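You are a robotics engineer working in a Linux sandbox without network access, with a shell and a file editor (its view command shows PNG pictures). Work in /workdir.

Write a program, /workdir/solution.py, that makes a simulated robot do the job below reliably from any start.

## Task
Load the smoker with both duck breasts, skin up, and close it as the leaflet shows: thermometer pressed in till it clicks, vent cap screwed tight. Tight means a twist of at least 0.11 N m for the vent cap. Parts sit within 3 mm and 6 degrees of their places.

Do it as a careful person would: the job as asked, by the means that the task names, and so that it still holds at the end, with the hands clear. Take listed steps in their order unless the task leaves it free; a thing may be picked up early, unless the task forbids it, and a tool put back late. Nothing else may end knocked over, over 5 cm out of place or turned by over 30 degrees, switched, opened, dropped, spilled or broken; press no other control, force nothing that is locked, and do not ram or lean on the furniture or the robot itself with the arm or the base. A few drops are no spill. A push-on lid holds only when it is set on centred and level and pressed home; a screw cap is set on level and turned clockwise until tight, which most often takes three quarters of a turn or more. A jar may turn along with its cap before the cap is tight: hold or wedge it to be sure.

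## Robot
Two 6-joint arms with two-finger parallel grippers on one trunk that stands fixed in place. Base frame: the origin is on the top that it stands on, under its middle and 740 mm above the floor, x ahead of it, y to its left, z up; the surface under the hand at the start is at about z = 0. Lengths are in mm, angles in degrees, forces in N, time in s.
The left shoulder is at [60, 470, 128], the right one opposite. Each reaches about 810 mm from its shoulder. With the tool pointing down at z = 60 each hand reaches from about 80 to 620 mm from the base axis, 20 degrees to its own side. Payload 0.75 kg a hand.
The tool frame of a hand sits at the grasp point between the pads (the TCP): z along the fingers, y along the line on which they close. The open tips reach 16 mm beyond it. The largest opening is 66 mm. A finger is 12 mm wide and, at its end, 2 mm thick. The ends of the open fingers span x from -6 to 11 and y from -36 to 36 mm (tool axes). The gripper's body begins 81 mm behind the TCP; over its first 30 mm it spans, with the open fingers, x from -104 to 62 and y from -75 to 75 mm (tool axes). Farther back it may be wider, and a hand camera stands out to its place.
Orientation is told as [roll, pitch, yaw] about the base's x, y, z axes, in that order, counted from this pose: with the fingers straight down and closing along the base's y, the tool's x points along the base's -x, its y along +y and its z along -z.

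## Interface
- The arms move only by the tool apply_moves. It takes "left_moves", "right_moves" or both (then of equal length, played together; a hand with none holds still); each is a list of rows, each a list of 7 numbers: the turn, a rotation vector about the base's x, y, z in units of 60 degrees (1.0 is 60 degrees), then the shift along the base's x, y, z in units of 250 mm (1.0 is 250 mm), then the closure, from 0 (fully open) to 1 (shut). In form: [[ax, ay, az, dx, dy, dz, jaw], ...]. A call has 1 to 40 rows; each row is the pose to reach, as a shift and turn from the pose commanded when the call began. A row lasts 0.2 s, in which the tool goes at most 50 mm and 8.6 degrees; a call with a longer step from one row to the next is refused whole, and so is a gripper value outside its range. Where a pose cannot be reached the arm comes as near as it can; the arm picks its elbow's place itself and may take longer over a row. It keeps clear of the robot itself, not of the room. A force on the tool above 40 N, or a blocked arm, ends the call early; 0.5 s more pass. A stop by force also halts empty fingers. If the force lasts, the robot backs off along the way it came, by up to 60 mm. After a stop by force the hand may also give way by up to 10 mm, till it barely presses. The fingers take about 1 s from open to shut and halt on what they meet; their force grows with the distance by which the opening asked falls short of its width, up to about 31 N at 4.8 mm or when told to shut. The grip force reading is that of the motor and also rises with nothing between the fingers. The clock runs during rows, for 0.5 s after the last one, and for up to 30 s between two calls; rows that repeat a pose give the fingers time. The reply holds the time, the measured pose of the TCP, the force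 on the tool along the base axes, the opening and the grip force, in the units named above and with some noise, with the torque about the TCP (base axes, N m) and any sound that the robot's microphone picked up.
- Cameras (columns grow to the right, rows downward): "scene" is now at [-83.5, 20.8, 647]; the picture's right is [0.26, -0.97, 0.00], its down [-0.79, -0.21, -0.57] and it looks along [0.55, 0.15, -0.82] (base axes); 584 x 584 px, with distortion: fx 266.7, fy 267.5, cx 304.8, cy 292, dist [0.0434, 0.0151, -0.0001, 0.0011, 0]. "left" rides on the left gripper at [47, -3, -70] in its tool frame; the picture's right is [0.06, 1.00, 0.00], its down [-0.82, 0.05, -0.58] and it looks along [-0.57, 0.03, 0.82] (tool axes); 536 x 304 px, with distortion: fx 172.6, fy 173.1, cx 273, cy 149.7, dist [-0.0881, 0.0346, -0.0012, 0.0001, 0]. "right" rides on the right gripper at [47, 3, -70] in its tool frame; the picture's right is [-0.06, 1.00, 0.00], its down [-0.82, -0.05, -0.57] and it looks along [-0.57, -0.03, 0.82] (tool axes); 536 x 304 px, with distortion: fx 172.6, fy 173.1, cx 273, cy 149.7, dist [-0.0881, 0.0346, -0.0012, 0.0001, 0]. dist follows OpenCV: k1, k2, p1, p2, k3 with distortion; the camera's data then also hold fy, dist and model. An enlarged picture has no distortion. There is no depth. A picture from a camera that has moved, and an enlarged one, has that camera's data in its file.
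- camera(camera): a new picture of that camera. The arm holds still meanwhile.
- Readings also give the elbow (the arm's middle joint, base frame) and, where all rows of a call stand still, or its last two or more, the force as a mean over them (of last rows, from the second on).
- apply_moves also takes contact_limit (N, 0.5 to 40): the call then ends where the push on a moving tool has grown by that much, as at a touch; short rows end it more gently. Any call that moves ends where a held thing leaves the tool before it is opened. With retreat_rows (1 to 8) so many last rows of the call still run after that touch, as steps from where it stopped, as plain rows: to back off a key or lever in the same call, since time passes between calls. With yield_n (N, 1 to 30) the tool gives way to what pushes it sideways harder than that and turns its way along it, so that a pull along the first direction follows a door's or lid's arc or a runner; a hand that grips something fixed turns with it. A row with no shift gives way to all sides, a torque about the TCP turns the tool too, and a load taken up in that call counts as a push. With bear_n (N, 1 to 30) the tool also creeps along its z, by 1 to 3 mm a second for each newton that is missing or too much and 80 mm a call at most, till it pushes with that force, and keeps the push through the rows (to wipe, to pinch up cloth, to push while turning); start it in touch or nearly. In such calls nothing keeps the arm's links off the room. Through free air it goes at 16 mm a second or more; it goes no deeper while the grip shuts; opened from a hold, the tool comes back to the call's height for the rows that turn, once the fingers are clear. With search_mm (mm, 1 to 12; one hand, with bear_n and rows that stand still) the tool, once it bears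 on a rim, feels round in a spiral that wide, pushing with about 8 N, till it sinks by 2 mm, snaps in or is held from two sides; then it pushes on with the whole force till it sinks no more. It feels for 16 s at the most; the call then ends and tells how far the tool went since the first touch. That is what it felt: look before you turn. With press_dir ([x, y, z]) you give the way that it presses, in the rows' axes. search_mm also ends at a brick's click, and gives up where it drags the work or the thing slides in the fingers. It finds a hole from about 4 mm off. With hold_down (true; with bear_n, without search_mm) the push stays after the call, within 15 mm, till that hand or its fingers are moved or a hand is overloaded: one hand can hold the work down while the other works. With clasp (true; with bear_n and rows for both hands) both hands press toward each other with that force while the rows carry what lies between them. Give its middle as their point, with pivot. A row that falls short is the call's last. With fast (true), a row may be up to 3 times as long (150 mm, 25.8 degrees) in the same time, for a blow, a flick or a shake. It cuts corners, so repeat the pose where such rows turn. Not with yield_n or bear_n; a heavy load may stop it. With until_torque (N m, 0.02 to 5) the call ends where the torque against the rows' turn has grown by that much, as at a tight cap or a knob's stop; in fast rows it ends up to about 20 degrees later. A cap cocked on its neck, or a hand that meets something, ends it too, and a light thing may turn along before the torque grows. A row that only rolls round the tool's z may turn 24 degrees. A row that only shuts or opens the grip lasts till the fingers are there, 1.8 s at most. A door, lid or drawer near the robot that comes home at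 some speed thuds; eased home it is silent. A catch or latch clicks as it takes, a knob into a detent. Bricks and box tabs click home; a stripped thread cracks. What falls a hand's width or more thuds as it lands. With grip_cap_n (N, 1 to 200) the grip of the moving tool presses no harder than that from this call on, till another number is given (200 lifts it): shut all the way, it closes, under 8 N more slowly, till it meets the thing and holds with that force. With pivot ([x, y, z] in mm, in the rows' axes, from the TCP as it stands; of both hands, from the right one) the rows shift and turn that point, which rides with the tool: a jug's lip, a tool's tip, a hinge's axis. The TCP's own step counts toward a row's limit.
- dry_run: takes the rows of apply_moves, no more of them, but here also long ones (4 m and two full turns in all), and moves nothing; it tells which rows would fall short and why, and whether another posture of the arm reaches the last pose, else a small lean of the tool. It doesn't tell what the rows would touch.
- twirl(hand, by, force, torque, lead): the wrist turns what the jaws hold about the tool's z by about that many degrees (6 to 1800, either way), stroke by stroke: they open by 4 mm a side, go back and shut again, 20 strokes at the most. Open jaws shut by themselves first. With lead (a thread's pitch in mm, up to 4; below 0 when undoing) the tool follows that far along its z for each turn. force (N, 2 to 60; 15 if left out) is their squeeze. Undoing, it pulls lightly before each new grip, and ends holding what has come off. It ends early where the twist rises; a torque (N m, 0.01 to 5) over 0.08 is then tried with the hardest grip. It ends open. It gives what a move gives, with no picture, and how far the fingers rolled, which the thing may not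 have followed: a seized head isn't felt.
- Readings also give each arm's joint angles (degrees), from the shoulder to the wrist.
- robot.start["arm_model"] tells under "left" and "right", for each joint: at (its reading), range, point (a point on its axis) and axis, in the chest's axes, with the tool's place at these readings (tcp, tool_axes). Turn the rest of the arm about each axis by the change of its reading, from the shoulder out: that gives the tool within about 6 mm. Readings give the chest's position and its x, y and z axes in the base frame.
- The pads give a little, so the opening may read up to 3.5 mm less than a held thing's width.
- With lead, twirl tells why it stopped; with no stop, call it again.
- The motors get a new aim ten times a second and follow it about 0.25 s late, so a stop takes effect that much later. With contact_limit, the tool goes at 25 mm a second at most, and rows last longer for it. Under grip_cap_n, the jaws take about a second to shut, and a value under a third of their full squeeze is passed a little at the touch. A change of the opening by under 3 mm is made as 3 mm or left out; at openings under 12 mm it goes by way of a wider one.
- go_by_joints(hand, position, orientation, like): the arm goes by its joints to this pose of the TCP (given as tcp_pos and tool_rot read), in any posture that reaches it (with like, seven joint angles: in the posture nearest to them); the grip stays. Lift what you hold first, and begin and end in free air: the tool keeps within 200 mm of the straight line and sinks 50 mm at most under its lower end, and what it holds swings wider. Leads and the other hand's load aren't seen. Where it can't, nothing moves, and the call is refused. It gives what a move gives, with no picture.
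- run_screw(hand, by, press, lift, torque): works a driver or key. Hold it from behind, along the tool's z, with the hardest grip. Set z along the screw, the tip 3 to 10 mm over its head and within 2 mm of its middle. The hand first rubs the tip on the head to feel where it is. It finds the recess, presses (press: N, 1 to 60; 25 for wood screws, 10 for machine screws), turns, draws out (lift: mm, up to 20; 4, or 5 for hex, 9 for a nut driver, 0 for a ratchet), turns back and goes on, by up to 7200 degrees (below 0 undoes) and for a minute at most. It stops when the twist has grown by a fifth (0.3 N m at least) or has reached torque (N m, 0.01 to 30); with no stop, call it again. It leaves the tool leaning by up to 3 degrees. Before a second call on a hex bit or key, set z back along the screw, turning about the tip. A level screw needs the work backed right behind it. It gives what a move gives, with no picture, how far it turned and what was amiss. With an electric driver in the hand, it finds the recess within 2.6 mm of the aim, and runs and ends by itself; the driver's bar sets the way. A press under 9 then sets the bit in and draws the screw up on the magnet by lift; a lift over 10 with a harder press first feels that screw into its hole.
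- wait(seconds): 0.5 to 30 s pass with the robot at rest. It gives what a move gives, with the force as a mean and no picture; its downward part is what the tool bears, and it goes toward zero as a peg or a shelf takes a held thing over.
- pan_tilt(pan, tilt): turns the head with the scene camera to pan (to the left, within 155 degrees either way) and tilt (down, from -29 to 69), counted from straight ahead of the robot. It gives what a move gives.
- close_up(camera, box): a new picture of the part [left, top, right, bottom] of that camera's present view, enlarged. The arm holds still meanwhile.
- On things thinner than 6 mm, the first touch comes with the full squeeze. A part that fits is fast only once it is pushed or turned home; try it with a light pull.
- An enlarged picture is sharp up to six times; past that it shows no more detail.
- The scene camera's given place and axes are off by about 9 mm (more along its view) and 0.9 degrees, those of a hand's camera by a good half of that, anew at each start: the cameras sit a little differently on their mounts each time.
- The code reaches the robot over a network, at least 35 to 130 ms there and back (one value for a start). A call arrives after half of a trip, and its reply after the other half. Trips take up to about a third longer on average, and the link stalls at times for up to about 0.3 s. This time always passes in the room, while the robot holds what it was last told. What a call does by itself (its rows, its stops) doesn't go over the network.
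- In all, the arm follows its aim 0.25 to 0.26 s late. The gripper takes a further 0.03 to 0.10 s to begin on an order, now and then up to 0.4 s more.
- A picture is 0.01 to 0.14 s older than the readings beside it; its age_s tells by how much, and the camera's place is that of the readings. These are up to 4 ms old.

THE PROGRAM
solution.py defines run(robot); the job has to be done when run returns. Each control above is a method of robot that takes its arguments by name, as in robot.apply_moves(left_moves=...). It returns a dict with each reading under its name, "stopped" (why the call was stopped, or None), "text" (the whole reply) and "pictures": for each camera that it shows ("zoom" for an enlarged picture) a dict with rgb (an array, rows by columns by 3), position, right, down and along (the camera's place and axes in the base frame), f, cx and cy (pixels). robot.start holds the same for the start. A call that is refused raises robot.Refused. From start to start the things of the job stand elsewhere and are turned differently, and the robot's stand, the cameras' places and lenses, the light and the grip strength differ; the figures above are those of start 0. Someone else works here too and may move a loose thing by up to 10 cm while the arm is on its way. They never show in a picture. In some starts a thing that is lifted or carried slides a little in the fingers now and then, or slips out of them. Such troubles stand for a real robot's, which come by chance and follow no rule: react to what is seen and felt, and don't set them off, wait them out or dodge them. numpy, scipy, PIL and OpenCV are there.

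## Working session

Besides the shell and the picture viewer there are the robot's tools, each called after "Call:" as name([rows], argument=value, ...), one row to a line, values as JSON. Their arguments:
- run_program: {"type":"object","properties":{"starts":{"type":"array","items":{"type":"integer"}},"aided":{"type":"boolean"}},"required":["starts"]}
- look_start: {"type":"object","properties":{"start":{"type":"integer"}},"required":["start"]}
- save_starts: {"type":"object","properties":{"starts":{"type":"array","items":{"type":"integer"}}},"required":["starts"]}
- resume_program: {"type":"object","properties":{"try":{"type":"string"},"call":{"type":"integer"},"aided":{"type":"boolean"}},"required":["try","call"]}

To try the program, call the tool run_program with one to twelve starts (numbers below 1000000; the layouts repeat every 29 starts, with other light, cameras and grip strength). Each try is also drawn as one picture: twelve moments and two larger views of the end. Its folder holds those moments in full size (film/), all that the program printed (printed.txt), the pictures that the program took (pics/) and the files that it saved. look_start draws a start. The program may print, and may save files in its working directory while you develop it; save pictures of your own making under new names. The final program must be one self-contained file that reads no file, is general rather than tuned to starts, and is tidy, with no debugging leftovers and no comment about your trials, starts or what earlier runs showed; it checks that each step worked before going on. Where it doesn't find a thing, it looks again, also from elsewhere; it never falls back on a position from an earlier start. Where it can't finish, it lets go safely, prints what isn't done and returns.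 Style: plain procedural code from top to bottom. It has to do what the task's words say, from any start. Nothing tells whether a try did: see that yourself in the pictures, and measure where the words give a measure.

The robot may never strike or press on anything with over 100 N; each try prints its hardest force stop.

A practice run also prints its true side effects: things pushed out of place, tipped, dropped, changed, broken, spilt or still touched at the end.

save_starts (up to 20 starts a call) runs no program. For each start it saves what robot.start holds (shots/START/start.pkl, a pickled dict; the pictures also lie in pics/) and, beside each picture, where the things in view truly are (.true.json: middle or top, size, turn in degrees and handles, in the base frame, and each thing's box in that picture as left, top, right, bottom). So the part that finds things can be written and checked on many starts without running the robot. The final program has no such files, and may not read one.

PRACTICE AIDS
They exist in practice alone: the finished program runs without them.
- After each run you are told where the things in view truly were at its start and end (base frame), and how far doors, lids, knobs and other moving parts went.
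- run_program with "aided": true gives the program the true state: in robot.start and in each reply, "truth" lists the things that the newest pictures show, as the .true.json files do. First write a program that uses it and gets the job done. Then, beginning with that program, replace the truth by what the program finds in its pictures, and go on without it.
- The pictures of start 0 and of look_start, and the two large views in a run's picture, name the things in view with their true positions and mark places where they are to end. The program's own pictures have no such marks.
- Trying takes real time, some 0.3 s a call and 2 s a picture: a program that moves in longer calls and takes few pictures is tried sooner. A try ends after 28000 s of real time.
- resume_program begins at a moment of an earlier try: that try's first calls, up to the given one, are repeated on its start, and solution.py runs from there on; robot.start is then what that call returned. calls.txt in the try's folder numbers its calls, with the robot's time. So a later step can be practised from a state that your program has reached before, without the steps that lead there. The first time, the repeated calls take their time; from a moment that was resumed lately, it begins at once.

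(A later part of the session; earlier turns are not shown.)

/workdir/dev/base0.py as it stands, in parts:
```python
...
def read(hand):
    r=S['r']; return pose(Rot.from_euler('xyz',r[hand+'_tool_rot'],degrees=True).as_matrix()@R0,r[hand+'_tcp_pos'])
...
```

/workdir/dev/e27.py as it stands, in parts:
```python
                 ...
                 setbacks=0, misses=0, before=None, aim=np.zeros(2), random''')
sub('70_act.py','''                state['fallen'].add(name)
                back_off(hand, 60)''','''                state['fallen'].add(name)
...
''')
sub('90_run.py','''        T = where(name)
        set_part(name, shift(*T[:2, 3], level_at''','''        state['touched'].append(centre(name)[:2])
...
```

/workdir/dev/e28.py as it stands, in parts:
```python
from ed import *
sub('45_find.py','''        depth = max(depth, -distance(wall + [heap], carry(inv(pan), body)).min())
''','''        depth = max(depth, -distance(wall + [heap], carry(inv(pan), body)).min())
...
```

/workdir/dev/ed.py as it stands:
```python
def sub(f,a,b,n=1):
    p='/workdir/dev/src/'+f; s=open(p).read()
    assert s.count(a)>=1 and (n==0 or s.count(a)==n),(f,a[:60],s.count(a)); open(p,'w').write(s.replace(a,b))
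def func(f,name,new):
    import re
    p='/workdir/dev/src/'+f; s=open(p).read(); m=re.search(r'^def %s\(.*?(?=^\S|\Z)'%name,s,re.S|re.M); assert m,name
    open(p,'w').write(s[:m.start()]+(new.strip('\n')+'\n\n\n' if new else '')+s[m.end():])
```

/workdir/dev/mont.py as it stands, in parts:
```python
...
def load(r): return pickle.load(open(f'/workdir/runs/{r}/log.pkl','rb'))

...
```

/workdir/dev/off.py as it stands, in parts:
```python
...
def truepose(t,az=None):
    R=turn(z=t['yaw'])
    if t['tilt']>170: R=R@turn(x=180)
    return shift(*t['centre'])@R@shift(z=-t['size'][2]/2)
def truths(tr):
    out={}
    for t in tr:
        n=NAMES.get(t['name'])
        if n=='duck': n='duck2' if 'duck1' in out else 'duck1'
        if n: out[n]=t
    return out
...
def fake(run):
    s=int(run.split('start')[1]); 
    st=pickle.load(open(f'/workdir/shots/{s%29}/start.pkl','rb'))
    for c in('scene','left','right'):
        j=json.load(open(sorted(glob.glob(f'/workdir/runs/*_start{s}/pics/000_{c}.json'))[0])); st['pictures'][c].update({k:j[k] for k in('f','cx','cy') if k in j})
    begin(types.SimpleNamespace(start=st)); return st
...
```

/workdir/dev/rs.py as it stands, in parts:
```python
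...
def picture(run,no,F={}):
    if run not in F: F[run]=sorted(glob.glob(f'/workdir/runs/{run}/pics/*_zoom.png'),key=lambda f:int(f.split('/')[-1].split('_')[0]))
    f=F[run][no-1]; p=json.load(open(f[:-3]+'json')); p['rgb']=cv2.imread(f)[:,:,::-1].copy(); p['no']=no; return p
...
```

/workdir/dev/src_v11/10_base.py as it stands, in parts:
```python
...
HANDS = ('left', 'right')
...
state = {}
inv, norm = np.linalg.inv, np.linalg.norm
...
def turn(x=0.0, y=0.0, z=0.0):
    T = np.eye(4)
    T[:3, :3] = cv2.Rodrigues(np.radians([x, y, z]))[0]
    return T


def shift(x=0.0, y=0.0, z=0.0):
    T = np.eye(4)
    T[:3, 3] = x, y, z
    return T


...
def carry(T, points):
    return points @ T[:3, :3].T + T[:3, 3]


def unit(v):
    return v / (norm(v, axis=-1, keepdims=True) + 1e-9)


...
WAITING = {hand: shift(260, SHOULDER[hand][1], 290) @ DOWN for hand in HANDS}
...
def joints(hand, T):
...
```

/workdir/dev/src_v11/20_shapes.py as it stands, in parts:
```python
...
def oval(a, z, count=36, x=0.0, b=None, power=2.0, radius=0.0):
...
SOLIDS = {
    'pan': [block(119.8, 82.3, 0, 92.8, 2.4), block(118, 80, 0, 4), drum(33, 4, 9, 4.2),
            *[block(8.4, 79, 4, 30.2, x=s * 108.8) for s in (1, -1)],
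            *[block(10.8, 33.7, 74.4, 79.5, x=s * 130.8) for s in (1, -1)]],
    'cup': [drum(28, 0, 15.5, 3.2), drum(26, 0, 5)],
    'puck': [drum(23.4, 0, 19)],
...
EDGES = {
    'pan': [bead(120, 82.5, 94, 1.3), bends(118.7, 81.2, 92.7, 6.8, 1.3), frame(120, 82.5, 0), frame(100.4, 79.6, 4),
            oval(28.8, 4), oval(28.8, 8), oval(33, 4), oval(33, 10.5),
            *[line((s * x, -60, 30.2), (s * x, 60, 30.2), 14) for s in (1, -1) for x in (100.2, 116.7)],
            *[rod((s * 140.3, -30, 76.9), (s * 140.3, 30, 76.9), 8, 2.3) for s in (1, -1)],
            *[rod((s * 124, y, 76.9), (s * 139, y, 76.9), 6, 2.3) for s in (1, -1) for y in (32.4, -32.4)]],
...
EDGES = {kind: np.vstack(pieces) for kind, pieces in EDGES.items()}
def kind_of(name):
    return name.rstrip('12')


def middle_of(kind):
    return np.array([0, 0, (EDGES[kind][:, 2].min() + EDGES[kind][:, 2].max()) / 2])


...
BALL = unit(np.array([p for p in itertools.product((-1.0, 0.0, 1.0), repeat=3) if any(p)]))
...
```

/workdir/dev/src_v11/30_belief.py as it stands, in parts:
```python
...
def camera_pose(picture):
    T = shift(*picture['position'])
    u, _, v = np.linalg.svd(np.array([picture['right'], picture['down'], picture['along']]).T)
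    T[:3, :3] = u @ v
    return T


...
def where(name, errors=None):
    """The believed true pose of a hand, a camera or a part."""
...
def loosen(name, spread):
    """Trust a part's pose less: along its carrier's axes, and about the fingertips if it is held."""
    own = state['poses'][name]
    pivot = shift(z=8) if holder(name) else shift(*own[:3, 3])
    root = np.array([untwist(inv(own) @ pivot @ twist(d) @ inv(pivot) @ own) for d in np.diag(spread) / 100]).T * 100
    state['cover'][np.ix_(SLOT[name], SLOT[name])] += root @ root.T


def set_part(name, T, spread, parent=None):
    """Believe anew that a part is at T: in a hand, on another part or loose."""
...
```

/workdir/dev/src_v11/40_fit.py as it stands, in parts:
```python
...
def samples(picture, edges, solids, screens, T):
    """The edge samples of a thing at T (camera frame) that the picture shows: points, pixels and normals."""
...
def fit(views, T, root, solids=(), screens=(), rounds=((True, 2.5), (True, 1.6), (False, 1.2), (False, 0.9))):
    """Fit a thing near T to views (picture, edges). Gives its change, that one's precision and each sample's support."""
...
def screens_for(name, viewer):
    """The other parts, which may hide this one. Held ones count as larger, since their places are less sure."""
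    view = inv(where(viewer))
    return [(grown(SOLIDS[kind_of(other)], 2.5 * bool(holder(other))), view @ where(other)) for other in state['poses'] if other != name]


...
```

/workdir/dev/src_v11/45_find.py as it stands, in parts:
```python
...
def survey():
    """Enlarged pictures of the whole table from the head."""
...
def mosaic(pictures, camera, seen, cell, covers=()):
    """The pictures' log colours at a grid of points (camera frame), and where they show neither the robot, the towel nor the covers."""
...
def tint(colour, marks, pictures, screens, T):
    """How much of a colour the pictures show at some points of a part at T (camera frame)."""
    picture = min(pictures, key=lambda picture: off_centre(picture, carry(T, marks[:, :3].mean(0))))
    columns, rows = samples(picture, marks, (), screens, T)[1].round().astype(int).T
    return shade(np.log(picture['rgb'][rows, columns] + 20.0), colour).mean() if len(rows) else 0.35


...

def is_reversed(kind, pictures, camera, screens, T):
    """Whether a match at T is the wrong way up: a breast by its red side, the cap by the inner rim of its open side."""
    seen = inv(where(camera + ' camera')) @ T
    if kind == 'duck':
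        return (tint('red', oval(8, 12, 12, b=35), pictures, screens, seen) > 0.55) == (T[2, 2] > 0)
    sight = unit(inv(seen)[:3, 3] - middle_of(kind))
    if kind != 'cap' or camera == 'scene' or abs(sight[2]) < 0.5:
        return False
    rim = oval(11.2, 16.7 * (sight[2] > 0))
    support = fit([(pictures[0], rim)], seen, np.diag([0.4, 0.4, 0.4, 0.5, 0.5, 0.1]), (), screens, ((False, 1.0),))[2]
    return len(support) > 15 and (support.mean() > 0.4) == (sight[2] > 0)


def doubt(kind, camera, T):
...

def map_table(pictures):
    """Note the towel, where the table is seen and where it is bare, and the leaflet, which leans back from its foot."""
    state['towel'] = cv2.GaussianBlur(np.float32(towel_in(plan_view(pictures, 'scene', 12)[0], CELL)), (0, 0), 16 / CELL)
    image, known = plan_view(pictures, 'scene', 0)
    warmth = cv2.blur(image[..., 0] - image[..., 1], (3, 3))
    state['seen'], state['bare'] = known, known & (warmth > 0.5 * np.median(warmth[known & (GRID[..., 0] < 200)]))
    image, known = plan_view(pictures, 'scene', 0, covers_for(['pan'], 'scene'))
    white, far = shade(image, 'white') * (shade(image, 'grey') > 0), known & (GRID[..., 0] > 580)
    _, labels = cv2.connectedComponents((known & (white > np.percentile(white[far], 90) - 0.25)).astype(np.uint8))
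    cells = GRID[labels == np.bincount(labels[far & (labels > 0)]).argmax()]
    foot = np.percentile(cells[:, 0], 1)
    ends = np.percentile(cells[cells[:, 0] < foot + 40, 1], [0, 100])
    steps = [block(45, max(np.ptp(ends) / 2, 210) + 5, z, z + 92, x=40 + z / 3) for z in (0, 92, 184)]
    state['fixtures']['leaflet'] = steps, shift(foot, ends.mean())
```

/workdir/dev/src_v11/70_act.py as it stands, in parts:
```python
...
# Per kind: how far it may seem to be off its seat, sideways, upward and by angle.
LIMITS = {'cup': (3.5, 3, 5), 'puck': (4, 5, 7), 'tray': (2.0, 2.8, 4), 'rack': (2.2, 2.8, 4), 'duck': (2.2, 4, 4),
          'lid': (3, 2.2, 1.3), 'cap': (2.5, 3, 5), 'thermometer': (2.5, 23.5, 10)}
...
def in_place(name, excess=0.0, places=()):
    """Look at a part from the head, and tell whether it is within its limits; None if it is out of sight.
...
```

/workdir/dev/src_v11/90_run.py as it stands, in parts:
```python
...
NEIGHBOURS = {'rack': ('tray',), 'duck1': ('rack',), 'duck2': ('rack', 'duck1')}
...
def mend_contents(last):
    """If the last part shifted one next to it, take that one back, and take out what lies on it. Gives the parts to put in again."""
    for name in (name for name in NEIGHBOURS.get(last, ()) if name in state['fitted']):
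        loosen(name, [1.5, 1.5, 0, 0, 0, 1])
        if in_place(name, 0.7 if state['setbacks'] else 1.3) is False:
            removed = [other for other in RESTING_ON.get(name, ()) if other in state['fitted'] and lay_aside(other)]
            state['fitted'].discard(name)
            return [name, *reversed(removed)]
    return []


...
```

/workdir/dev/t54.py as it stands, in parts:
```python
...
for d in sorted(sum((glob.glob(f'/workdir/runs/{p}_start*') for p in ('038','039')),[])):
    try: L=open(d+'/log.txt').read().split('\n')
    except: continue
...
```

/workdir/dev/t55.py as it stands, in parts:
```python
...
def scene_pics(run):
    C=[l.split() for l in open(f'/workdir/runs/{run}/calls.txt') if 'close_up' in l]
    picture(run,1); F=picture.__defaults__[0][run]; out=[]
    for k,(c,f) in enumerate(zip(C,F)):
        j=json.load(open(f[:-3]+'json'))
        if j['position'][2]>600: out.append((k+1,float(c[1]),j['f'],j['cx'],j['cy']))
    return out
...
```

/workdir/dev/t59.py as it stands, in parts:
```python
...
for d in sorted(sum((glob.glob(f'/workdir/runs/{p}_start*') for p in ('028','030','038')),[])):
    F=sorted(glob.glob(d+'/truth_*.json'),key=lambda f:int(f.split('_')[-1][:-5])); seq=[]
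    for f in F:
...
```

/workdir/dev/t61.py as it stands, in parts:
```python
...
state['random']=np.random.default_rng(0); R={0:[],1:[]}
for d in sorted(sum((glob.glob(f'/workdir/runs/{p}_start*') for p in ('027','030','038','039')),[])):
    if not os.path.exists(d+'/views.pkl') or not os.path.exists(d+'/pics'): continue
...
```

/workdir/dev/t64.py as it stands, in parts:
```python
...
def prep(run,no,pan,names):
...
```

```bash
cd /workdir/dev; cat > e29.py <<'E'
from ed import *
func('45_find.py','is_reversed','''
def is_reversed(kind, pictures, camera, screens, T):
    """Whether a match at T is the wrong way up: a breast by its red side, the cup and the cap by the inner rim of the open side."""
    seen = inv(where(camera + ' camera')) @ T
    if kind == 'duck':
        return (tint('red', oval(8, 12, 12, b=35), pictures, screens, seen) > 0.55) == (T[2, 2] > 0)
    side = unit(inv(seen)[:3, 3] - middle_of(kind))[2]
    if camera == 'scene' or not (kind == 'cap' and abs(side) > 0.5 or kind == 'cup' and side < -0.5):
        return False
    rim, enough = (oval(24.5, 0.8), 0.28) if kind == 'cup' else (oval(11.2, 16.7 * (side > 0)), 0.4)
    support = fit([(pictures[0], rim)], seen, np.diag([0.4, 0.4, 0.4, 0.5, 0.5, 0.1]), (), screens, ((False, 1.0),))[2]
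    return len(support) > 15 and (support.mean() > enough) == (kind == 'cup' or side > 0)
''')
sub('45_find.py','''def map_table(pictures):''','''def has_stayed(name, pictures, former):
    """Whether a part lies as in the head's former pictures: the light round its edges then matches best without a shift."""
    kind, T = kind_of(name), inv(where('scene camera')) @ where(name)
    points = samples(state['lens']['scene'], EDGES[kind], SOLIDS[kind], screens_for(name, 'scene camera'), T)[0]
    cloud, steps = (points[:, None] + 1.5 * BALL).reshape(-1, 1, 3), np.array(list(itertools.product(range(-5, 6), range(-5, 6), [0])))

    def patches(views, grid):
        light = mosaic(views, 'scene', carry(T, grid), 1)[0].mean(2).reshape(len(points), len(BALL), -1)
        return light - light.mean(1, keepdims=True)

    old, new = patches(former, cloud), patches(pictures, cloud + steps)
    scores = np.exp(-4 * (((new - old) ** 2).sum(1) + 0.004) / ((old ** 2).sum(1) + 1e-6)).mean(0)
    return scores.max() > 0.3 and not steps[scores.argmax()].any()


def map_table(pictures):''')
sub('90_run.py','''    for name in (name for name in NEIGHBOURS.get(last, ()) if name in state['fitted']):
        loosen(name, [1.5, 1.5, 0, 0, 0, 1])
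        if in_place(name, 0.7 if state['setbacks'] else 1.3) is False:
''','''    neighbours = [name for name in NEIGHBOURS.get(last, ()) if name in state['fitted']]
    pictures = survey() if neighbours else []
    for name in (name for name in neighbours if not has_stayed(name, pictures, state['before'])):
        loosen(name, [1.5, 1.5, 0, 0, 0, 1])
        if in_place(name, 0.7) is False:
''')
sub('70_act.py',"'rack': (2.2, 2.8, 4)","'rack': (2.0, 2.8, 4)")
E
diff -rq src src_v11; python e29.py && ./build.sh && cat > t66.py <<'E'
from t64 import *
import re
_arg=np.argmax
for d in sorted(sum((glob.glob(f'/workdir/runs/{p}_start*') for p in sys.argv[1:]),[])):
    run=d.split('/')[-1]; L=open(d+'/log.txt').read().split('\n'); S=scene_pics(run)
    I=[(int(l[1:l.index(']')]),l.split()[2]) for l in L if ' INSTALL ' in l and 'True' in l]
    TR={int(f.split('_')[-1][:-5]):truths(json.load(open(f))) for f in glob.glob(d+'/truth_*.json')}
    def burst(t):
        k=[i for i,s in enumerate(S) if s[1]>=t-.6 and 700<s[2]<900]; out=[k[0]]
        while out[-1]+1 in k: out.append(out[-1]+1)
        return [S[i][0] for i in out]
    out=run
    for (t0,_),(t1,n) in zip(I,I[1:]):
        if n not in NEIGHBOURS: continue
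        a,b=burst(t0),burst(t1); ta,tb=(TR[max(k for k in TR if k<x[0])] for x in (a,b)); pan=tb['pan']; pan=shift(*pan['centre'][:2])@turn(z=(pan['yaw']+90)%180-90)
        st=fake(run); state['reply']=dict(st); A,B=([picture(run,k) for k in x] for x in (a,b)); state['head']=camera_pose(B[0])
        for h in HANDS: state['q'][h]=joints(h,WAITING[h])
        no=max(s[0] for s in S if s[0]<b[0] and 1100<s[2]<1620); prep(run,no,pan,[])
        for k in ('tray','rack','duck1','duck2'):
            if k in tb and norm((inv(pan)@truepose(tb[k]))[:2,3])<60: set_part(k,where('pan')@inv(pan)@truepose(tb[k]),[1]*6,'pan')
        for k in NEIGHBOURS[n][:1]:
            out+=f" | {n}>{k} {int(has_stayed(k,B,A))} {np.subtract(tb[k]['centre'],ta[k]['centre'])[:2].astype(int) if k in ta and k in tb else ''}" if k in state['poses'] else ' | -'
    print(out,flush=True)
E
python t66.py 038 030 2>&1 | cut -c1-200
```

```text
030_start378 | rack>tray 1 [0 0] | duck1>rack 1 [0 0] | duck2>rack 1 [0 0]
030_start380 | rack>tray 1 [0 0] | duck1>rack 1 [0 0] | duck2>rack 1 [0 0]
030_start381 | rack>tray 1 [0 0] | duck1>rack 1 [0 0] | duck2>rack 1 [0 0]
030_start384 | rack>tray 1 [0 0] | duck1>rack 0 [1 1] | duck2>rack 1 [0 0]
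030_start385 | rack>tray 0 [0 0] | duck1>rack 1 [0 0] | duck2>rack 1 [0 0]
030_start389 | rack>tray 0 [0 0] | duck1>rack 1 [0 0] | duck2>rack 1 [0 0]
030_start391 | rack>tray 0 [0 0] | duck1>rack 1 [0 0] | duck2>rack 1 [0 0]
030_start395 | rack>tray 1 [0 0] | duck1>rack 1 [0 0] | duck2>rack 1 [0 0]
030_start397 | rack>tray 1 [0 0] | duck1>rack 1 [0 0] | duck2>rack 1 [0 0]
030_start398 | rack>tray 1 [0 0] | duck1>rack 1 [0 0] | duck2>rack 1 [0 0]
030_start400 | rack>tray 1 [0 0] | duck1>rack 1 [0 0] | duck2>rack 1 [0 0]
030_start403 | rack>tray 1 [0 0] | duck1>rack 1 [0 0] | duck2>rack 1 [0 0]
038_start1010 | rack>tray 1 [0 0] | duck1>rack 1 [0 0] | duck2>rack 1 [0 0]
038_start1011 | rack>tray 1 [0 0] | duck1>rack 1 [0 0] | duck2>rack 1 [0 0]
038_start1012 | rack>tray 1 [0 0] | duck1>rack 1 [0 0] | duck2>rack 1 [0 0]
038_start1013 | rack>tray 0 [0 0] | duck1>rack 1 [0 0] | duck2>rack 1 [0 0]
038_start1014 | rack>tray 1 [0 0] | duck1>rack 1 [0 0] | duck2>rack 1 [0 0]
038_start438 | rack>tray 1 [0 0] | duck1>rack 1 [0 0] | duck2>rack 1 [0 0]
038_start439 | rack>tray 1 [0 0] | duck1>rack 1 [0 0] | duck2>rack 1 [0 0]
038_start449 | rack>tray 1 [0 0] | duck1>rack 1 [0 0] | duck2>rack 1 [0 0]
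038_start453 | rack>tray 0 [0 0] | duck1>rack 1 [0 0] | duck2>rack 1 [0 0]
038_start455 | rack>tray 1 [0 0] | duck1>rack 1 [0 0] | duck2>rack 1 [0 0]
```

```bash
cd /workdir/dev; sed -e 's/^_arg=.*/exec(__import__("inspect").getsource(has_stayed).replace("return scores.max() > 0.3 and not steps[scores.argmax()].any()","return \\"%.2f %.2f %s\\"%(scores[60],scores[60]\/scores.max(),steps[scores.argmax()][:2])"))/' -e 's/{int(has_stayed(k,B,A))}/{has_stayed(k,B,A)}/' t66.py > t67.py; python t67.py 038 030 028 2>&1 | cut -c1-200
```

```text
028_start319 | rack>tray 0.29 0.97 [ 0 -5] [0 0] | duck1>rack 0.75 1.00 [0 0] [0 0] | duck2>rack 0.75 1.00 [0 0] [0 0]
028_start321 | rack>tray 0.44 1.00 [0 0] [0 0] | duck1>rack 0.78 1.00 [0 0] [0 0] | duck2>rack 0.80 1.00 [0 0] [0 0]
028_start322 | rack>tray 0.43 1.00 [0 0] [0 0] | duck1>rack 0.33 1.00 [0 0] [0 0] | duck2>rack 0.48 1.00 [0 0] [0 0]
028_start324 | rack>tray 0.61 1.00 [0 0] [0 0] | duck1>rack 0.65 1.00 [0 0] [0 0] | duck2>rack 0.70 1.00 [0 0] [0 0]
028_start325 | rack>tray 0.53 1.00 [0 0] [0 0] | duck1>rack 0.63 1.00 [0 0] [0 0] | rack>tray 0.74 1.00 [0 0] [-1  0] | duck1>rack 0.67 1.00 [0 0] [0 0] | rack>tray 0.79 1.00 [0 0] [0 0] | duck1>rack 
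028_start328 | rack>tray 0.26 0.97 [ 0 -5] [0 0] | duck1>rack 0.67 1.00 [0 0] [0 0] | duck2>rack 0.70 1.00 [0 0] [0 0]
028_start329 | rack>tray 0.58 1.00 [0 0] [0 0] | duck1>rack 0.01 0.02 [3 2] [-3 -2] | rack>tray 0.59 1.00 [0 0] [0 0] | duck1>rack 0.59 1.00 [0 0] [0 0] | duck2>rack 0.65 1.00 [0 0] [0 0]
028_start334 | rack>tray 0.37 1.00 [0 0] [0 0] | duck1>rack 0.74 1.00 [0 0] [0 0] | duck2>rack 0.66 1.00 [0 0] [0 0]
028_start336 | rack>tray 0.25 0.88 [-2  0] [0 0] | duck1>rack 0.58 1.00 [0 0] [0 0] | duck2>rack 0.56 1.00 [0 0] [0 0]
028_start339 | rack>tray 0.41 0.91 [-3  0] [0 0] | duck1>rack 0.67 1.00 [0 0] [0 0] | duck2>rack 0.68 1.00 [0 0] [0 0]
028_start344 | rack>tray 0.54 0.97 [-2  0] [0 0] | duck1>rack 0.69 1.00 [0 0] [0 0] | duck2>rack 0.64 1.00 [0 0] [0 0]
028_start347 | rack>tray 0.57 1.00 [0 0] [0 0] | duck1>rack 0.57 1.00 [0 0] [0 0] | duck2>rack 0.58 1.00 [0 0] [0 0]
030_start378 | rack>tray 0.34 1.00 [0 0] [0 0] | duck1>rack 0.72 1.00 [0 0] [0 0] | duck2>rack 0.66 1.00 [0 0] [0 0]
030_start380 | rack>tray 0.45 1.00 [0 0] [0 0] | duck1>rack 0.65 1.00 [0 0] [0 0] | duck2>rack 0.53 1.00 [0 0] [0 0]
030_start381 | rack>tray 0.42 1.00 [0 0] [0 0] | duck1>rack 0.47 1.00 [0 0] [0 0] | duck2>rack 0.63 1.00 [0 0] [0 0]
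030_start384 | rack>tray 0.59 1.00 [0 0] [0 0] | duck1>rack 0.49 0.88 [-1  0] [1 1] | duck2>rack 0.73 1.00 [0 0] [0 0]
030_start385 | rack>tray 0.45 0.99 [-1  0] [0 0] | duck1>rack 0.74 1.00 [0 0] [0 0] | duck2>rack 0.70 1.00 [0 0] [0 0]
030_start389 | rack>tray 0.31 0.97 [-2  0] [0 0] | duck1>rack 0.62 1.00 [0 0] [0 0] | duck2>rack 0.66 1.00 [0 0] [0 0]
030_start391 | rack>tray 0.29 0.93 [-3  0] [0 0] | duck1>rack 0.54 1.00 [0 0] [0 0] | duck2>rack 0.62 1.00 [0 0] [0 0]
030_start395 | rack>tray 0.44 1.00 [0 0] [0 0] | duck1>rack 0.80 1.00 [0 0] [0 0] | duck2>rack 0.85 1.00 [0 0] [0 0]
030_start397 | rack>tray 0.33 1.00 [0 0] [0 0] | duck1>rack 0.55 1.00 [0 0] [0 0] | duck2>rack 0.62 1.00 [0 0] [0 0]
030_start398 | rack>tray 0.58 1.00 [0 0] [0 0] | duck1>rack 0.81 1.00 [0 0] [0 0] | duck2>rack 0.77 1.00 [0 0] [0 0]
030_start400 | rack>tray 0.62 1.00 [0 0] [0 0] | duck1>rack 0.76 1.00 [0 0] [0 0] | duck2>rack 0.67 1.00 [0 0] [0 0]
030_start403 | rack>tray 0.58 1.00 [0 0] [0 0] | duck1>rack 0.64 1.00 [0 0] [0 0] | duck2>rack 0.64 1.00 [0 0] [0 0]
038_start1010 | rack>tray 0.52 1.00 [0 0] [0 0] | duck1>rack 0.60 1.00 [0 0] [0 0] | duck2>rack 0.64 1.00 [0 0] [0 0]
038_start1011 | rack>tray 0.53 1.00 [0 0] [0 0] | duck1>rack 0.66 1.00 [0 0] [0 0] | duck2>rack 0.60 1.00 [0 0] [0 0]
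038_start1012 | rack>tray 0.49 1.00 [0 0] [0 0] | duck1>rack 0.50 1.00 [0 0] [0 0] | duck2>rack 0.42 1.00 [0 0] [0 0]
038_start1013 | rack>tray 0.53 0.93 [0 3] [0 0] | duck1>rack 0.73 1.00 [0 0] [0 0] | duck2>rack 0.71 1.00 [0 0] [0 0]
038_start1014 | rack>tray 0.62 1.00 [0 0] [0 0] | duck1>rack 0.61 1.00 [0 0] [0 0] | duck2>rack 0.59 1.00 [0 0] [0 0]
038_start438 | rack>tray 0.42 1.00 [0 0] [0 0] | duck1>rack 0.49 1.00 [0 0] [0 0] | duck2>rack 0.54 1.00 [0 0] [0 0]
038_start439 | rack>tray 0.47 1.00 [0 0] [0 0] | duck1>rack 0.70 1.00 [0 0] [0 0] | duck2>rack 0.70 1.00 [0 0] [0 0]
038_start449 | rack>tray 0.34 1.00 [0 0] [0 0] | duck1>rack 0.74 1.00 [0 0] [0 0] | duck2>rack 0.72 1.00 [0 0] [0 0]
038_start453 | rack>tray 0.41 1.00 [ 0 -5] [0 0] | duck1>rack 0.73 1.00 [0 0] [0 0] | duck2>rack 0.64 1.00 [0 0] [0 0]
038_start455 | rack>tray 0.46 1.00 [0 0] [0 0] | duck1>rack 0.67 1.00 [0 0] [0 0] | duck2>rack 0.65 1.00 [0 0] [0 0]
```

```bash
cd /workdir/dev; ls; grep -n "def has_stayed" -A40 src/45_find.py; grep -n "def mend_contents" -A45 src/*.py
```

```text
__pycache__
a.txt
a1.py
a2.py
allv.pkl
armerr.pkl
b.txt
base0.py
base439.pkl
build.sh
d_duck.py
d_duck2.py
d_duck3.py
d_duck4.py
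d_duck5.py
d_pan.py
d_pan2.py
d_sec.py
d_tray.py
dims.py
e1.py
e10.py
e11.py
e12.py
e13.py
e14.py
e15.py
e16.py
e17.py
e18.py
e19.py
e2.py
e20.py
e21.py
e22.py
e23.py
e24.py
e25.py
e26.py
e27.py
e28.py
e29.py
e3.py
e4.py
e5.py
e6.py
e7.py
e8.py
e9.py
ed.py
exp1.py
exp10.py
exp11.py
exp12.py
exp13.py
exp14.py
exp15.py
exp15.txt
exp16.py
exp17.py
exp17.txt
exp18.py
exp2.py
exp3.py
exp4.py
exp5.py
exp6.py
exp7.py
exp8.py
exp9.py
fit0.py
fresh.pkl
harness.py
ins.py
lg.py
lg2.py
m_arm.py
m_fing.py
m_pan.py
m_pan2.py
m_pan3.py
m_parts.py
mock.py
mock2.py
mont.py
off.py
ov.py
prog.py
raw.py
rs.py
seatings.pkl
sets.json
sol_031.py
sol_034.py
sol_043.py
src
src_v1
src_v10
src_v11
src_v2
src_v3
src_v4
src_v5
src_v6
src_v7
src_v8
src_v9
sur.py
sv.py
t1.py
t10.py
t11.py
t12.py
t13.py
t14.py
t15.py
t16.py
t17.py
t18.py
t19.py
t2.py
t20.py
t21.py
t22.py
t23.py
t24.py
t25.py
t26.py
t27.py
t28.py
t29.py
t3.py
t30.py
t31.py
t32.py
t33.py
t34.py
t35.py
t36.py
t37.py
t38.py
t39.py
t4.py
t40.py
t41.py
t42.py
t43.py
t44.py
t45.py
t5.py
t50.pkl
t50.py
t51.py
t52.py
t53.py
t54.py
t55.py
t56.py
t57.py
t58.py
t59.py
t6.py
t60.py
t61.py
t62.py
t63.py
t64.py
t65.py
t66.py
t67.py
t7.py
t8.py
t9.py
t_col.py
t_det.py
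t_det2.py
t_ekf.py
t_hunt.py
t_ins.py
t_plan.py
tl.py
tl2.py
tl3.py
v1.py
v2.py
v_ims.py
v_mask.py
vv.py
294:def has_stayed(name, pictures, former):
295-    """Whether a part lies as in the head's former pictures: the light round its edges then matches best without a shift."""
296-    kind, T = kind_of(name), inv(where('scene camera')) @ where(name)
297-    points = samples(state['lens']['scene'], EDGES[kind], SOLIDS[kind], screens_for(name, 'scene camera'), T)[0]
298-    cloud, steps = (points[:, None] + 1.5 * BALL).reshape(-1, 1, 3), np.array(list(itertools.product(range(-5, 6), range(-5, 6), [0])))
299-
300-    def patches(views, grid):
301-        light = mosaic(views, 'scene', carry(T, grid), 1)[0].mean(2).reshape(len(points), len(BALL), -1)
302-        return light - light.mean(1, keepdims=True)
303-
304-    old, new = patches(former, cloud), patches(pictures, cloud + steps)
305-    scores = np.exp(-4 * (((new - old) ** 2).sum(1) + 0.004) / ((old ** 2).sum(1) + 1e-6)).mean(0)
306-    return scores.max() > 0.3 and not steps[scores.argmax()].any()
307-
308-
309-def map_table(pictures):
310-    """Note the towel, where the table is seen and where it is bare, and the leaflet, which leans back from its foot."""
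311-    state['towel'] = cv2.GaussianBlur(np.float32(towel_in(plan_view(pictures, 'scene', 12)[0], CELL)), (0, 0), 16 / CELL)
312-    image, known = plan_view(pictures, 'scene', 0)
313-    warmth = cv2.blur(image[..., 0] - image[..., 1], (3, 3))
314-    state['seen'], state['bare'] = known, known & (warmth > 0.5 * np.median(warmth[known & (GRID[..., 0] < 200)]))
315-    image, known = plan_view(pictures, 'scene', 0, covers_for(['pan'], 'scene'))
316-    white, far = shade(image, 'white') * (shade(image, 'grey') > 0), known & (GRID[..., 0] > 580)
317-    _, labels = cv2.connectedComponents((known & (white > np.percentile(white[far], 90) - 0.25)).astype(np.uint8))
318-    cells = GRID[labels == np.bincount(labels[far & (labels > 0)]).argmax()]
319-    foot = np.percentile(cells[:, 0], 1)
320-    ends = np.percentile(cells[cells[:, 0] < foot + 40, 1], [0, 100])
321-    steps = [block(45, max(np.ptp(ends) / 2, 210) + 5, z, z + 92, x=40 + z / 3) for z in (0, 92, 184)]
322-    state['fixtures']['leaflet'] = steps, shift(foot, ends.mean())
323-
324-
src/90_run.py:95:def mend_contents(last):
src/90_run.py-96-    """If the last part shifted one next to it, take that one back, and take out what lies on it. Gives the parts to put in again."""
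src/90_run.py-97-    neighbours = [name for name in NEIGHBOURS.get(last, ()) if name in state['fitted']]
src/90_run.py-98-    pictures = survey() if neighbours else []
src/90_run.py-99-    for name in (name for name in neighbours if not has_stayed(name, pictures, state['before'])):
src/90_run.py-100-        loosen(name, [1.5, 1.5, 0, 0, 0, 1])
src/90_run.py-101-        if in_place(name, 0.7) is False:
src/90_run.py-102-            removed = [other for other in RESTING_ON.get(name, ()) if other in state['fitted'] and lay_aside(other)]
src/90_run.py-103-            state['fitted'].discard(name)
src/90_run.py-104-            return [name, *reversed(removed)]
src/90_run.py-105-    return []
src/90_run.py-106-
src/90_run.py-107-
src/90_run.py-108-def prepare():
src/90_run.py-109-    """Get to know the cameras, the arms and the table."""
src/90_run.py-110-    for hand in HANDS:
src/90_run.py-111-        note_command(hand, state['q'][hand])
src/90_run.py-112-        anchor(hand, WAITING[hand])
src/90_run.py-113-    if not (all(calibrate_fingers(hand) or calibrate_fingers(hand) for hand in HANDS) and (take_stock() or take_stock())):
src/90_run.py-114-        return False
src/90_run.py-115-    for hand in HANDS:
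src/90_run.py-116-        make_room(hand)
src/90_run.py-117-        if not (calibrate_arm(hand) or take_stock() and calibrate_arm(hand)):
src/90_run.py-118-            return False
src/90_run.py-119-    return True
src/90_run.py-120-
src/90_run.py-121-
src/90_run.py-122-def clear_hands():
src/90_run.py-123-    """Lay down whatever is still held, and take both hands away."""
src/90_run.py-124-    for hand in HANDS:
src/90_run.py-125-        for name in load_of(hand):
src/90_run.py-126-            if not lay_aside(name) and holder(name):
src/90_run.py-127-                lowest = carry(where(name), EDGES[kind_of(name)][:, :3])[:, 2].min()
src/90_run.py-128-                glide(hand, shift(z=BOARD - lowest) @ where(hand), step=8, free=False, contact_limit=15)
src/90_run.py-129-                let_go(name)
src/90_run.py-130-        park(hand)
src/90_run.py-131-
src/90_run.py-132-
src/90_run.py-133-def run(robot):
src/90_run.py-134-    begin(robot)
src/90_run.py-135-    todo = list(PARTS[1:])
src/90_run.py-136-    try:
src/90_run.py-137-        for _ in range(20 if prepare() else 0):
src/90_run.py-138-            if not (todo and install(todo[0])):
src/90_run.py-139-                break
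src/90_run.py-140-            todo = mend_contents(todo[0]) + todo[1:]
```

```bash
cd /workdir; wc solution.py dev/prog.py; diff solution.py dev/prog.py
```

```text
  2115  13950 104166 solution.py
  2132  14099 105316 dev/prog.py
  4247  28049 209482 total
824c824
<     """Whether a match at T is the wrong way up: a breast by its red side, the cap by the inner rim of its open side."""
---
>     """Whether a match at T is the wrong way up: a breast by its red side, the cup and the cap by the inner rim of the open side."""
828,829c828,829
<     sight = unit(inv(seen)[:3, 3] - middle_of(kind))
<     if kind != 'cap' or camera == 'scene' or abs(sight[2]) < 0.5:
---
>     side = unit(inv(seen)[:3, 3] - middle_of(kind))[2]
>     if camera == 'scene' or not (kind == 'cap' and abs(side) > 0.5 or kind == 'cup' and side < -0.5):
831c831
<     rim = oval(11.2, 16.7 * (sight[2] > 0))
---
>     rim, enough = (oval(24.5, 0.8), 0.28) if kind == 'cup' else (oval(11.2, 16.7 * (side > 0)), 0.4)
833c833
<     return len(support) > 15 and (support.mean() > 0.4) == (sight[2] > 0)
---
>     return len(support) > 15 and (support.mean() > enough) == (kind == 'cup' or side > 0)
967a968,982
> def has_stayed(name, pictures, former):
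>     """Whether a part lies as in the head's former pictures: the light round its edges then matches best without a shift."""
>     kind, T = kind_of(name), inv(where('scene camera')) @ where(name)
>     points = samples(state['lens']['scene'], EDGES[kind], SOLIDS[kind], screens_for(name, 'scene camera'), T)[0]
>     cloud, steps = (points[:, None] + 1.5 * BALL).reshape(-1, 1, 3), np.array(list(itertools.product(range(-5, 6), range(-5, 6), [0])))
> 
>     def patches(views, grid):
>         light = mosaic(views, 'scene', carry(T, grid), 1)[0].mean(2).reshape(len(points), len(BALL), -1)
>         return light - light.mean(1, keepdims=True)
> 
>     old, new = patches(former, cloud), patches(pictures, cloud + steps)
>     scores = np.exp(-4 * (((new - old) ** 2).sum(1) + 0.004) / ((old ** 2).sum(1) + 1e-6)).mean(0)
>     return scores.max() > 0.3 and not steps[scores.argmax()].any()
> 
> 
1636c1651
< LIMITS = {'cup': (3.5, 3, 5), 'puck': (4, 5, 7), 'tray': (2.0, 2.8, 4), 'rack': (2.2, 2.8, 4), 'duck': (2.2, 4, 4),
---
> LIMITS = {'cup': (3.5, 3, 5), 'puck': (4, 5, 7), 'tray': (2.0, 2.8, 4), 'rack': (2.0, 2.8, 4), 'duck': (2.2, 4, 4),
2070c2085,2087
<     for name in (name for name in NEIGHBOURS.get(last, ()) if name in state['fitted']):
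---
>     neighbours = [name for name in NEIGHBOURS.get(last, ()) if name in state['fitted']]
>     pictures = survey() if neighbours else []
>     for name in (name for name in neighbours if not has_stayed(name, pictures, state['before'])):
2072c2089
<         if in_place(name, 0.7 if state['setbacks'] else 1.3) is False:
---
>         if in_place(name, 0.7) is False:
```

```bash
cd /workdir/dev; python - <<'E'
p='src/45_find.py'
s=open(p).read()
old="    return scores.max() > 0.3 and not steps[scores.argmax()].any()\n"
new="    return scores[~steps.any(1)][0] > max(0.24, 0.9 * scores.max())\n"
assert old in s
s=s.replace(old,new)
s=s.replace('''the light round its edges then matches best without a shift."""''','''no shift then makes the light round its edges match much better."""''')
open(p,'w').write(s)
E
./build.sh; grep -n "def has_stayed" -A14 prog.py; awk 'length>150' prog.py | wc -l; awk '{print length}' prog.py | sort -n | tail -3; cat t66.py | head -60; grep -n "'before'" prog.py
```

```text
968:def has_stayed(name, pictures, former):
969-    """Whether a part lies as in the head's former pictures: no shift then makes the light round its edges match much better."""
970-    kind, T = kind_of(name), inv(where('scene camera')) @ where(name)
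971-    points = samples(state['lens']['scene'], EDGES[kind], SOLIDS[kind], screens_for(name, 'scene camera'), T)[0]
972-    cloud, steps = (points[:, None] + 1.5 * BALL).reshape(-1, 1, 3), np.array(list(itertools.product(range(-5, 6), range(-5, 6), [0])))
973-
974-    def patches(views, grid):
975-        light = mosaic(views, 'scene', carry(T, grid), 1)[0].mean(2).reshape(len(points), len(BALL), -1)
976-        return light - light.mean(1, keepdims=True)
977-
978-    old, new = patches(former, cloud), patches(pictures, cloud + steps)
979-    scores = np.exp(-4 * (((new - old) ** 2).sum(1) + 0.004) / ((old ** 2).sum(1) + 1e-6)).mean(0)
980-    return scores[~steps.any(1)][0] > max(0.24, 0.9 * scores.max())
981-
982-
0
137
137
140
from t64 import *
import re
_arg=np.argmax
for d in sorted(sum((glob.glob(f'/workdir/runs/{p}_start*') for p in sys.argv[1:]),[])):
    run=d.split('/')[-1]; L=open(d+'/log.txt').read().split('\n'); S=scene_pics(run)
    I=[(int(l[1:l.index(']')]),l.split()[2]) for l in L if ' INSTALL ' in l and 'True' in l]
    TR={int(f.split('_')[-1][:-5]):truths(json.load(open(f))) for f in glob.glob(d+'/truth_*.json')}
    def burst(t):
        k=[i for i,s in enumerate(S) if s[1]>=t-.6 and 700<s[2]<900]; out=[k[0]]
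        while out[-1]+1 in k: out.append(out[-1]+1)
        return [S[i][0] for i in out]
    out=run
    for (t0,_),(t1,n) in zip(I,I[1:]):
        if n not in NEIGHBOURS: continue
        a,b=burst(t0),burst(t1); ta,tb=(TR[max(k for k in TR if k<x[0])] for x in (a,b)); pan=tb['pan']; pan=shift(*pan['centre'][:2])@turn(z=(pan['yaw']+90)%180-90)
        st=fake(run); state['reply']=dict(st); A,B=([picture(run,k) for k in x] for x in (a,b)); state['head']=camera_pose(B[0])
        for h in HANDS: state['q'][h]=joints(h,WAITING[h])
        no=max(s[0] for s in S if s[0]<b[0] and 1100<s[2]<1620); prep(run,no,pan,[])
        for k in ('tray','rack','duck1','duck2'):
            if k in tb and norm((inv(pan)@truepose(tb[k]))[:2,3])<60: set_part(k,where('pan')@inv(pan)@truepose(tb[k]),[1]*6,'pan')
        for k in NEIGHBOURS[n][:1]:
            out+=f" | {n}>{k} {int(has_stayed(k,B,A))} {np.subtract(tb[k]['centre'],ta[k]['centre'])[:2].astype(int) if k in ta and k in tb else ''}" if k in state['poses'] else ' | -'
    print(out,flush=True)
1487:    areas = [(point, 150)] + [(place, 40) for place in changed_places(pictures, state['before']) if name in ROUND]
1489:    matches = [hunt(name, pictures, 'scene', [place], radius, former=state['before']) for place, radius in areas]
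1549:            former = state['before'] if name in state['fallen'] else None
2087:    for name in (name for name in neighbours if not has_stayed(name, pictures, state['before'])):
```

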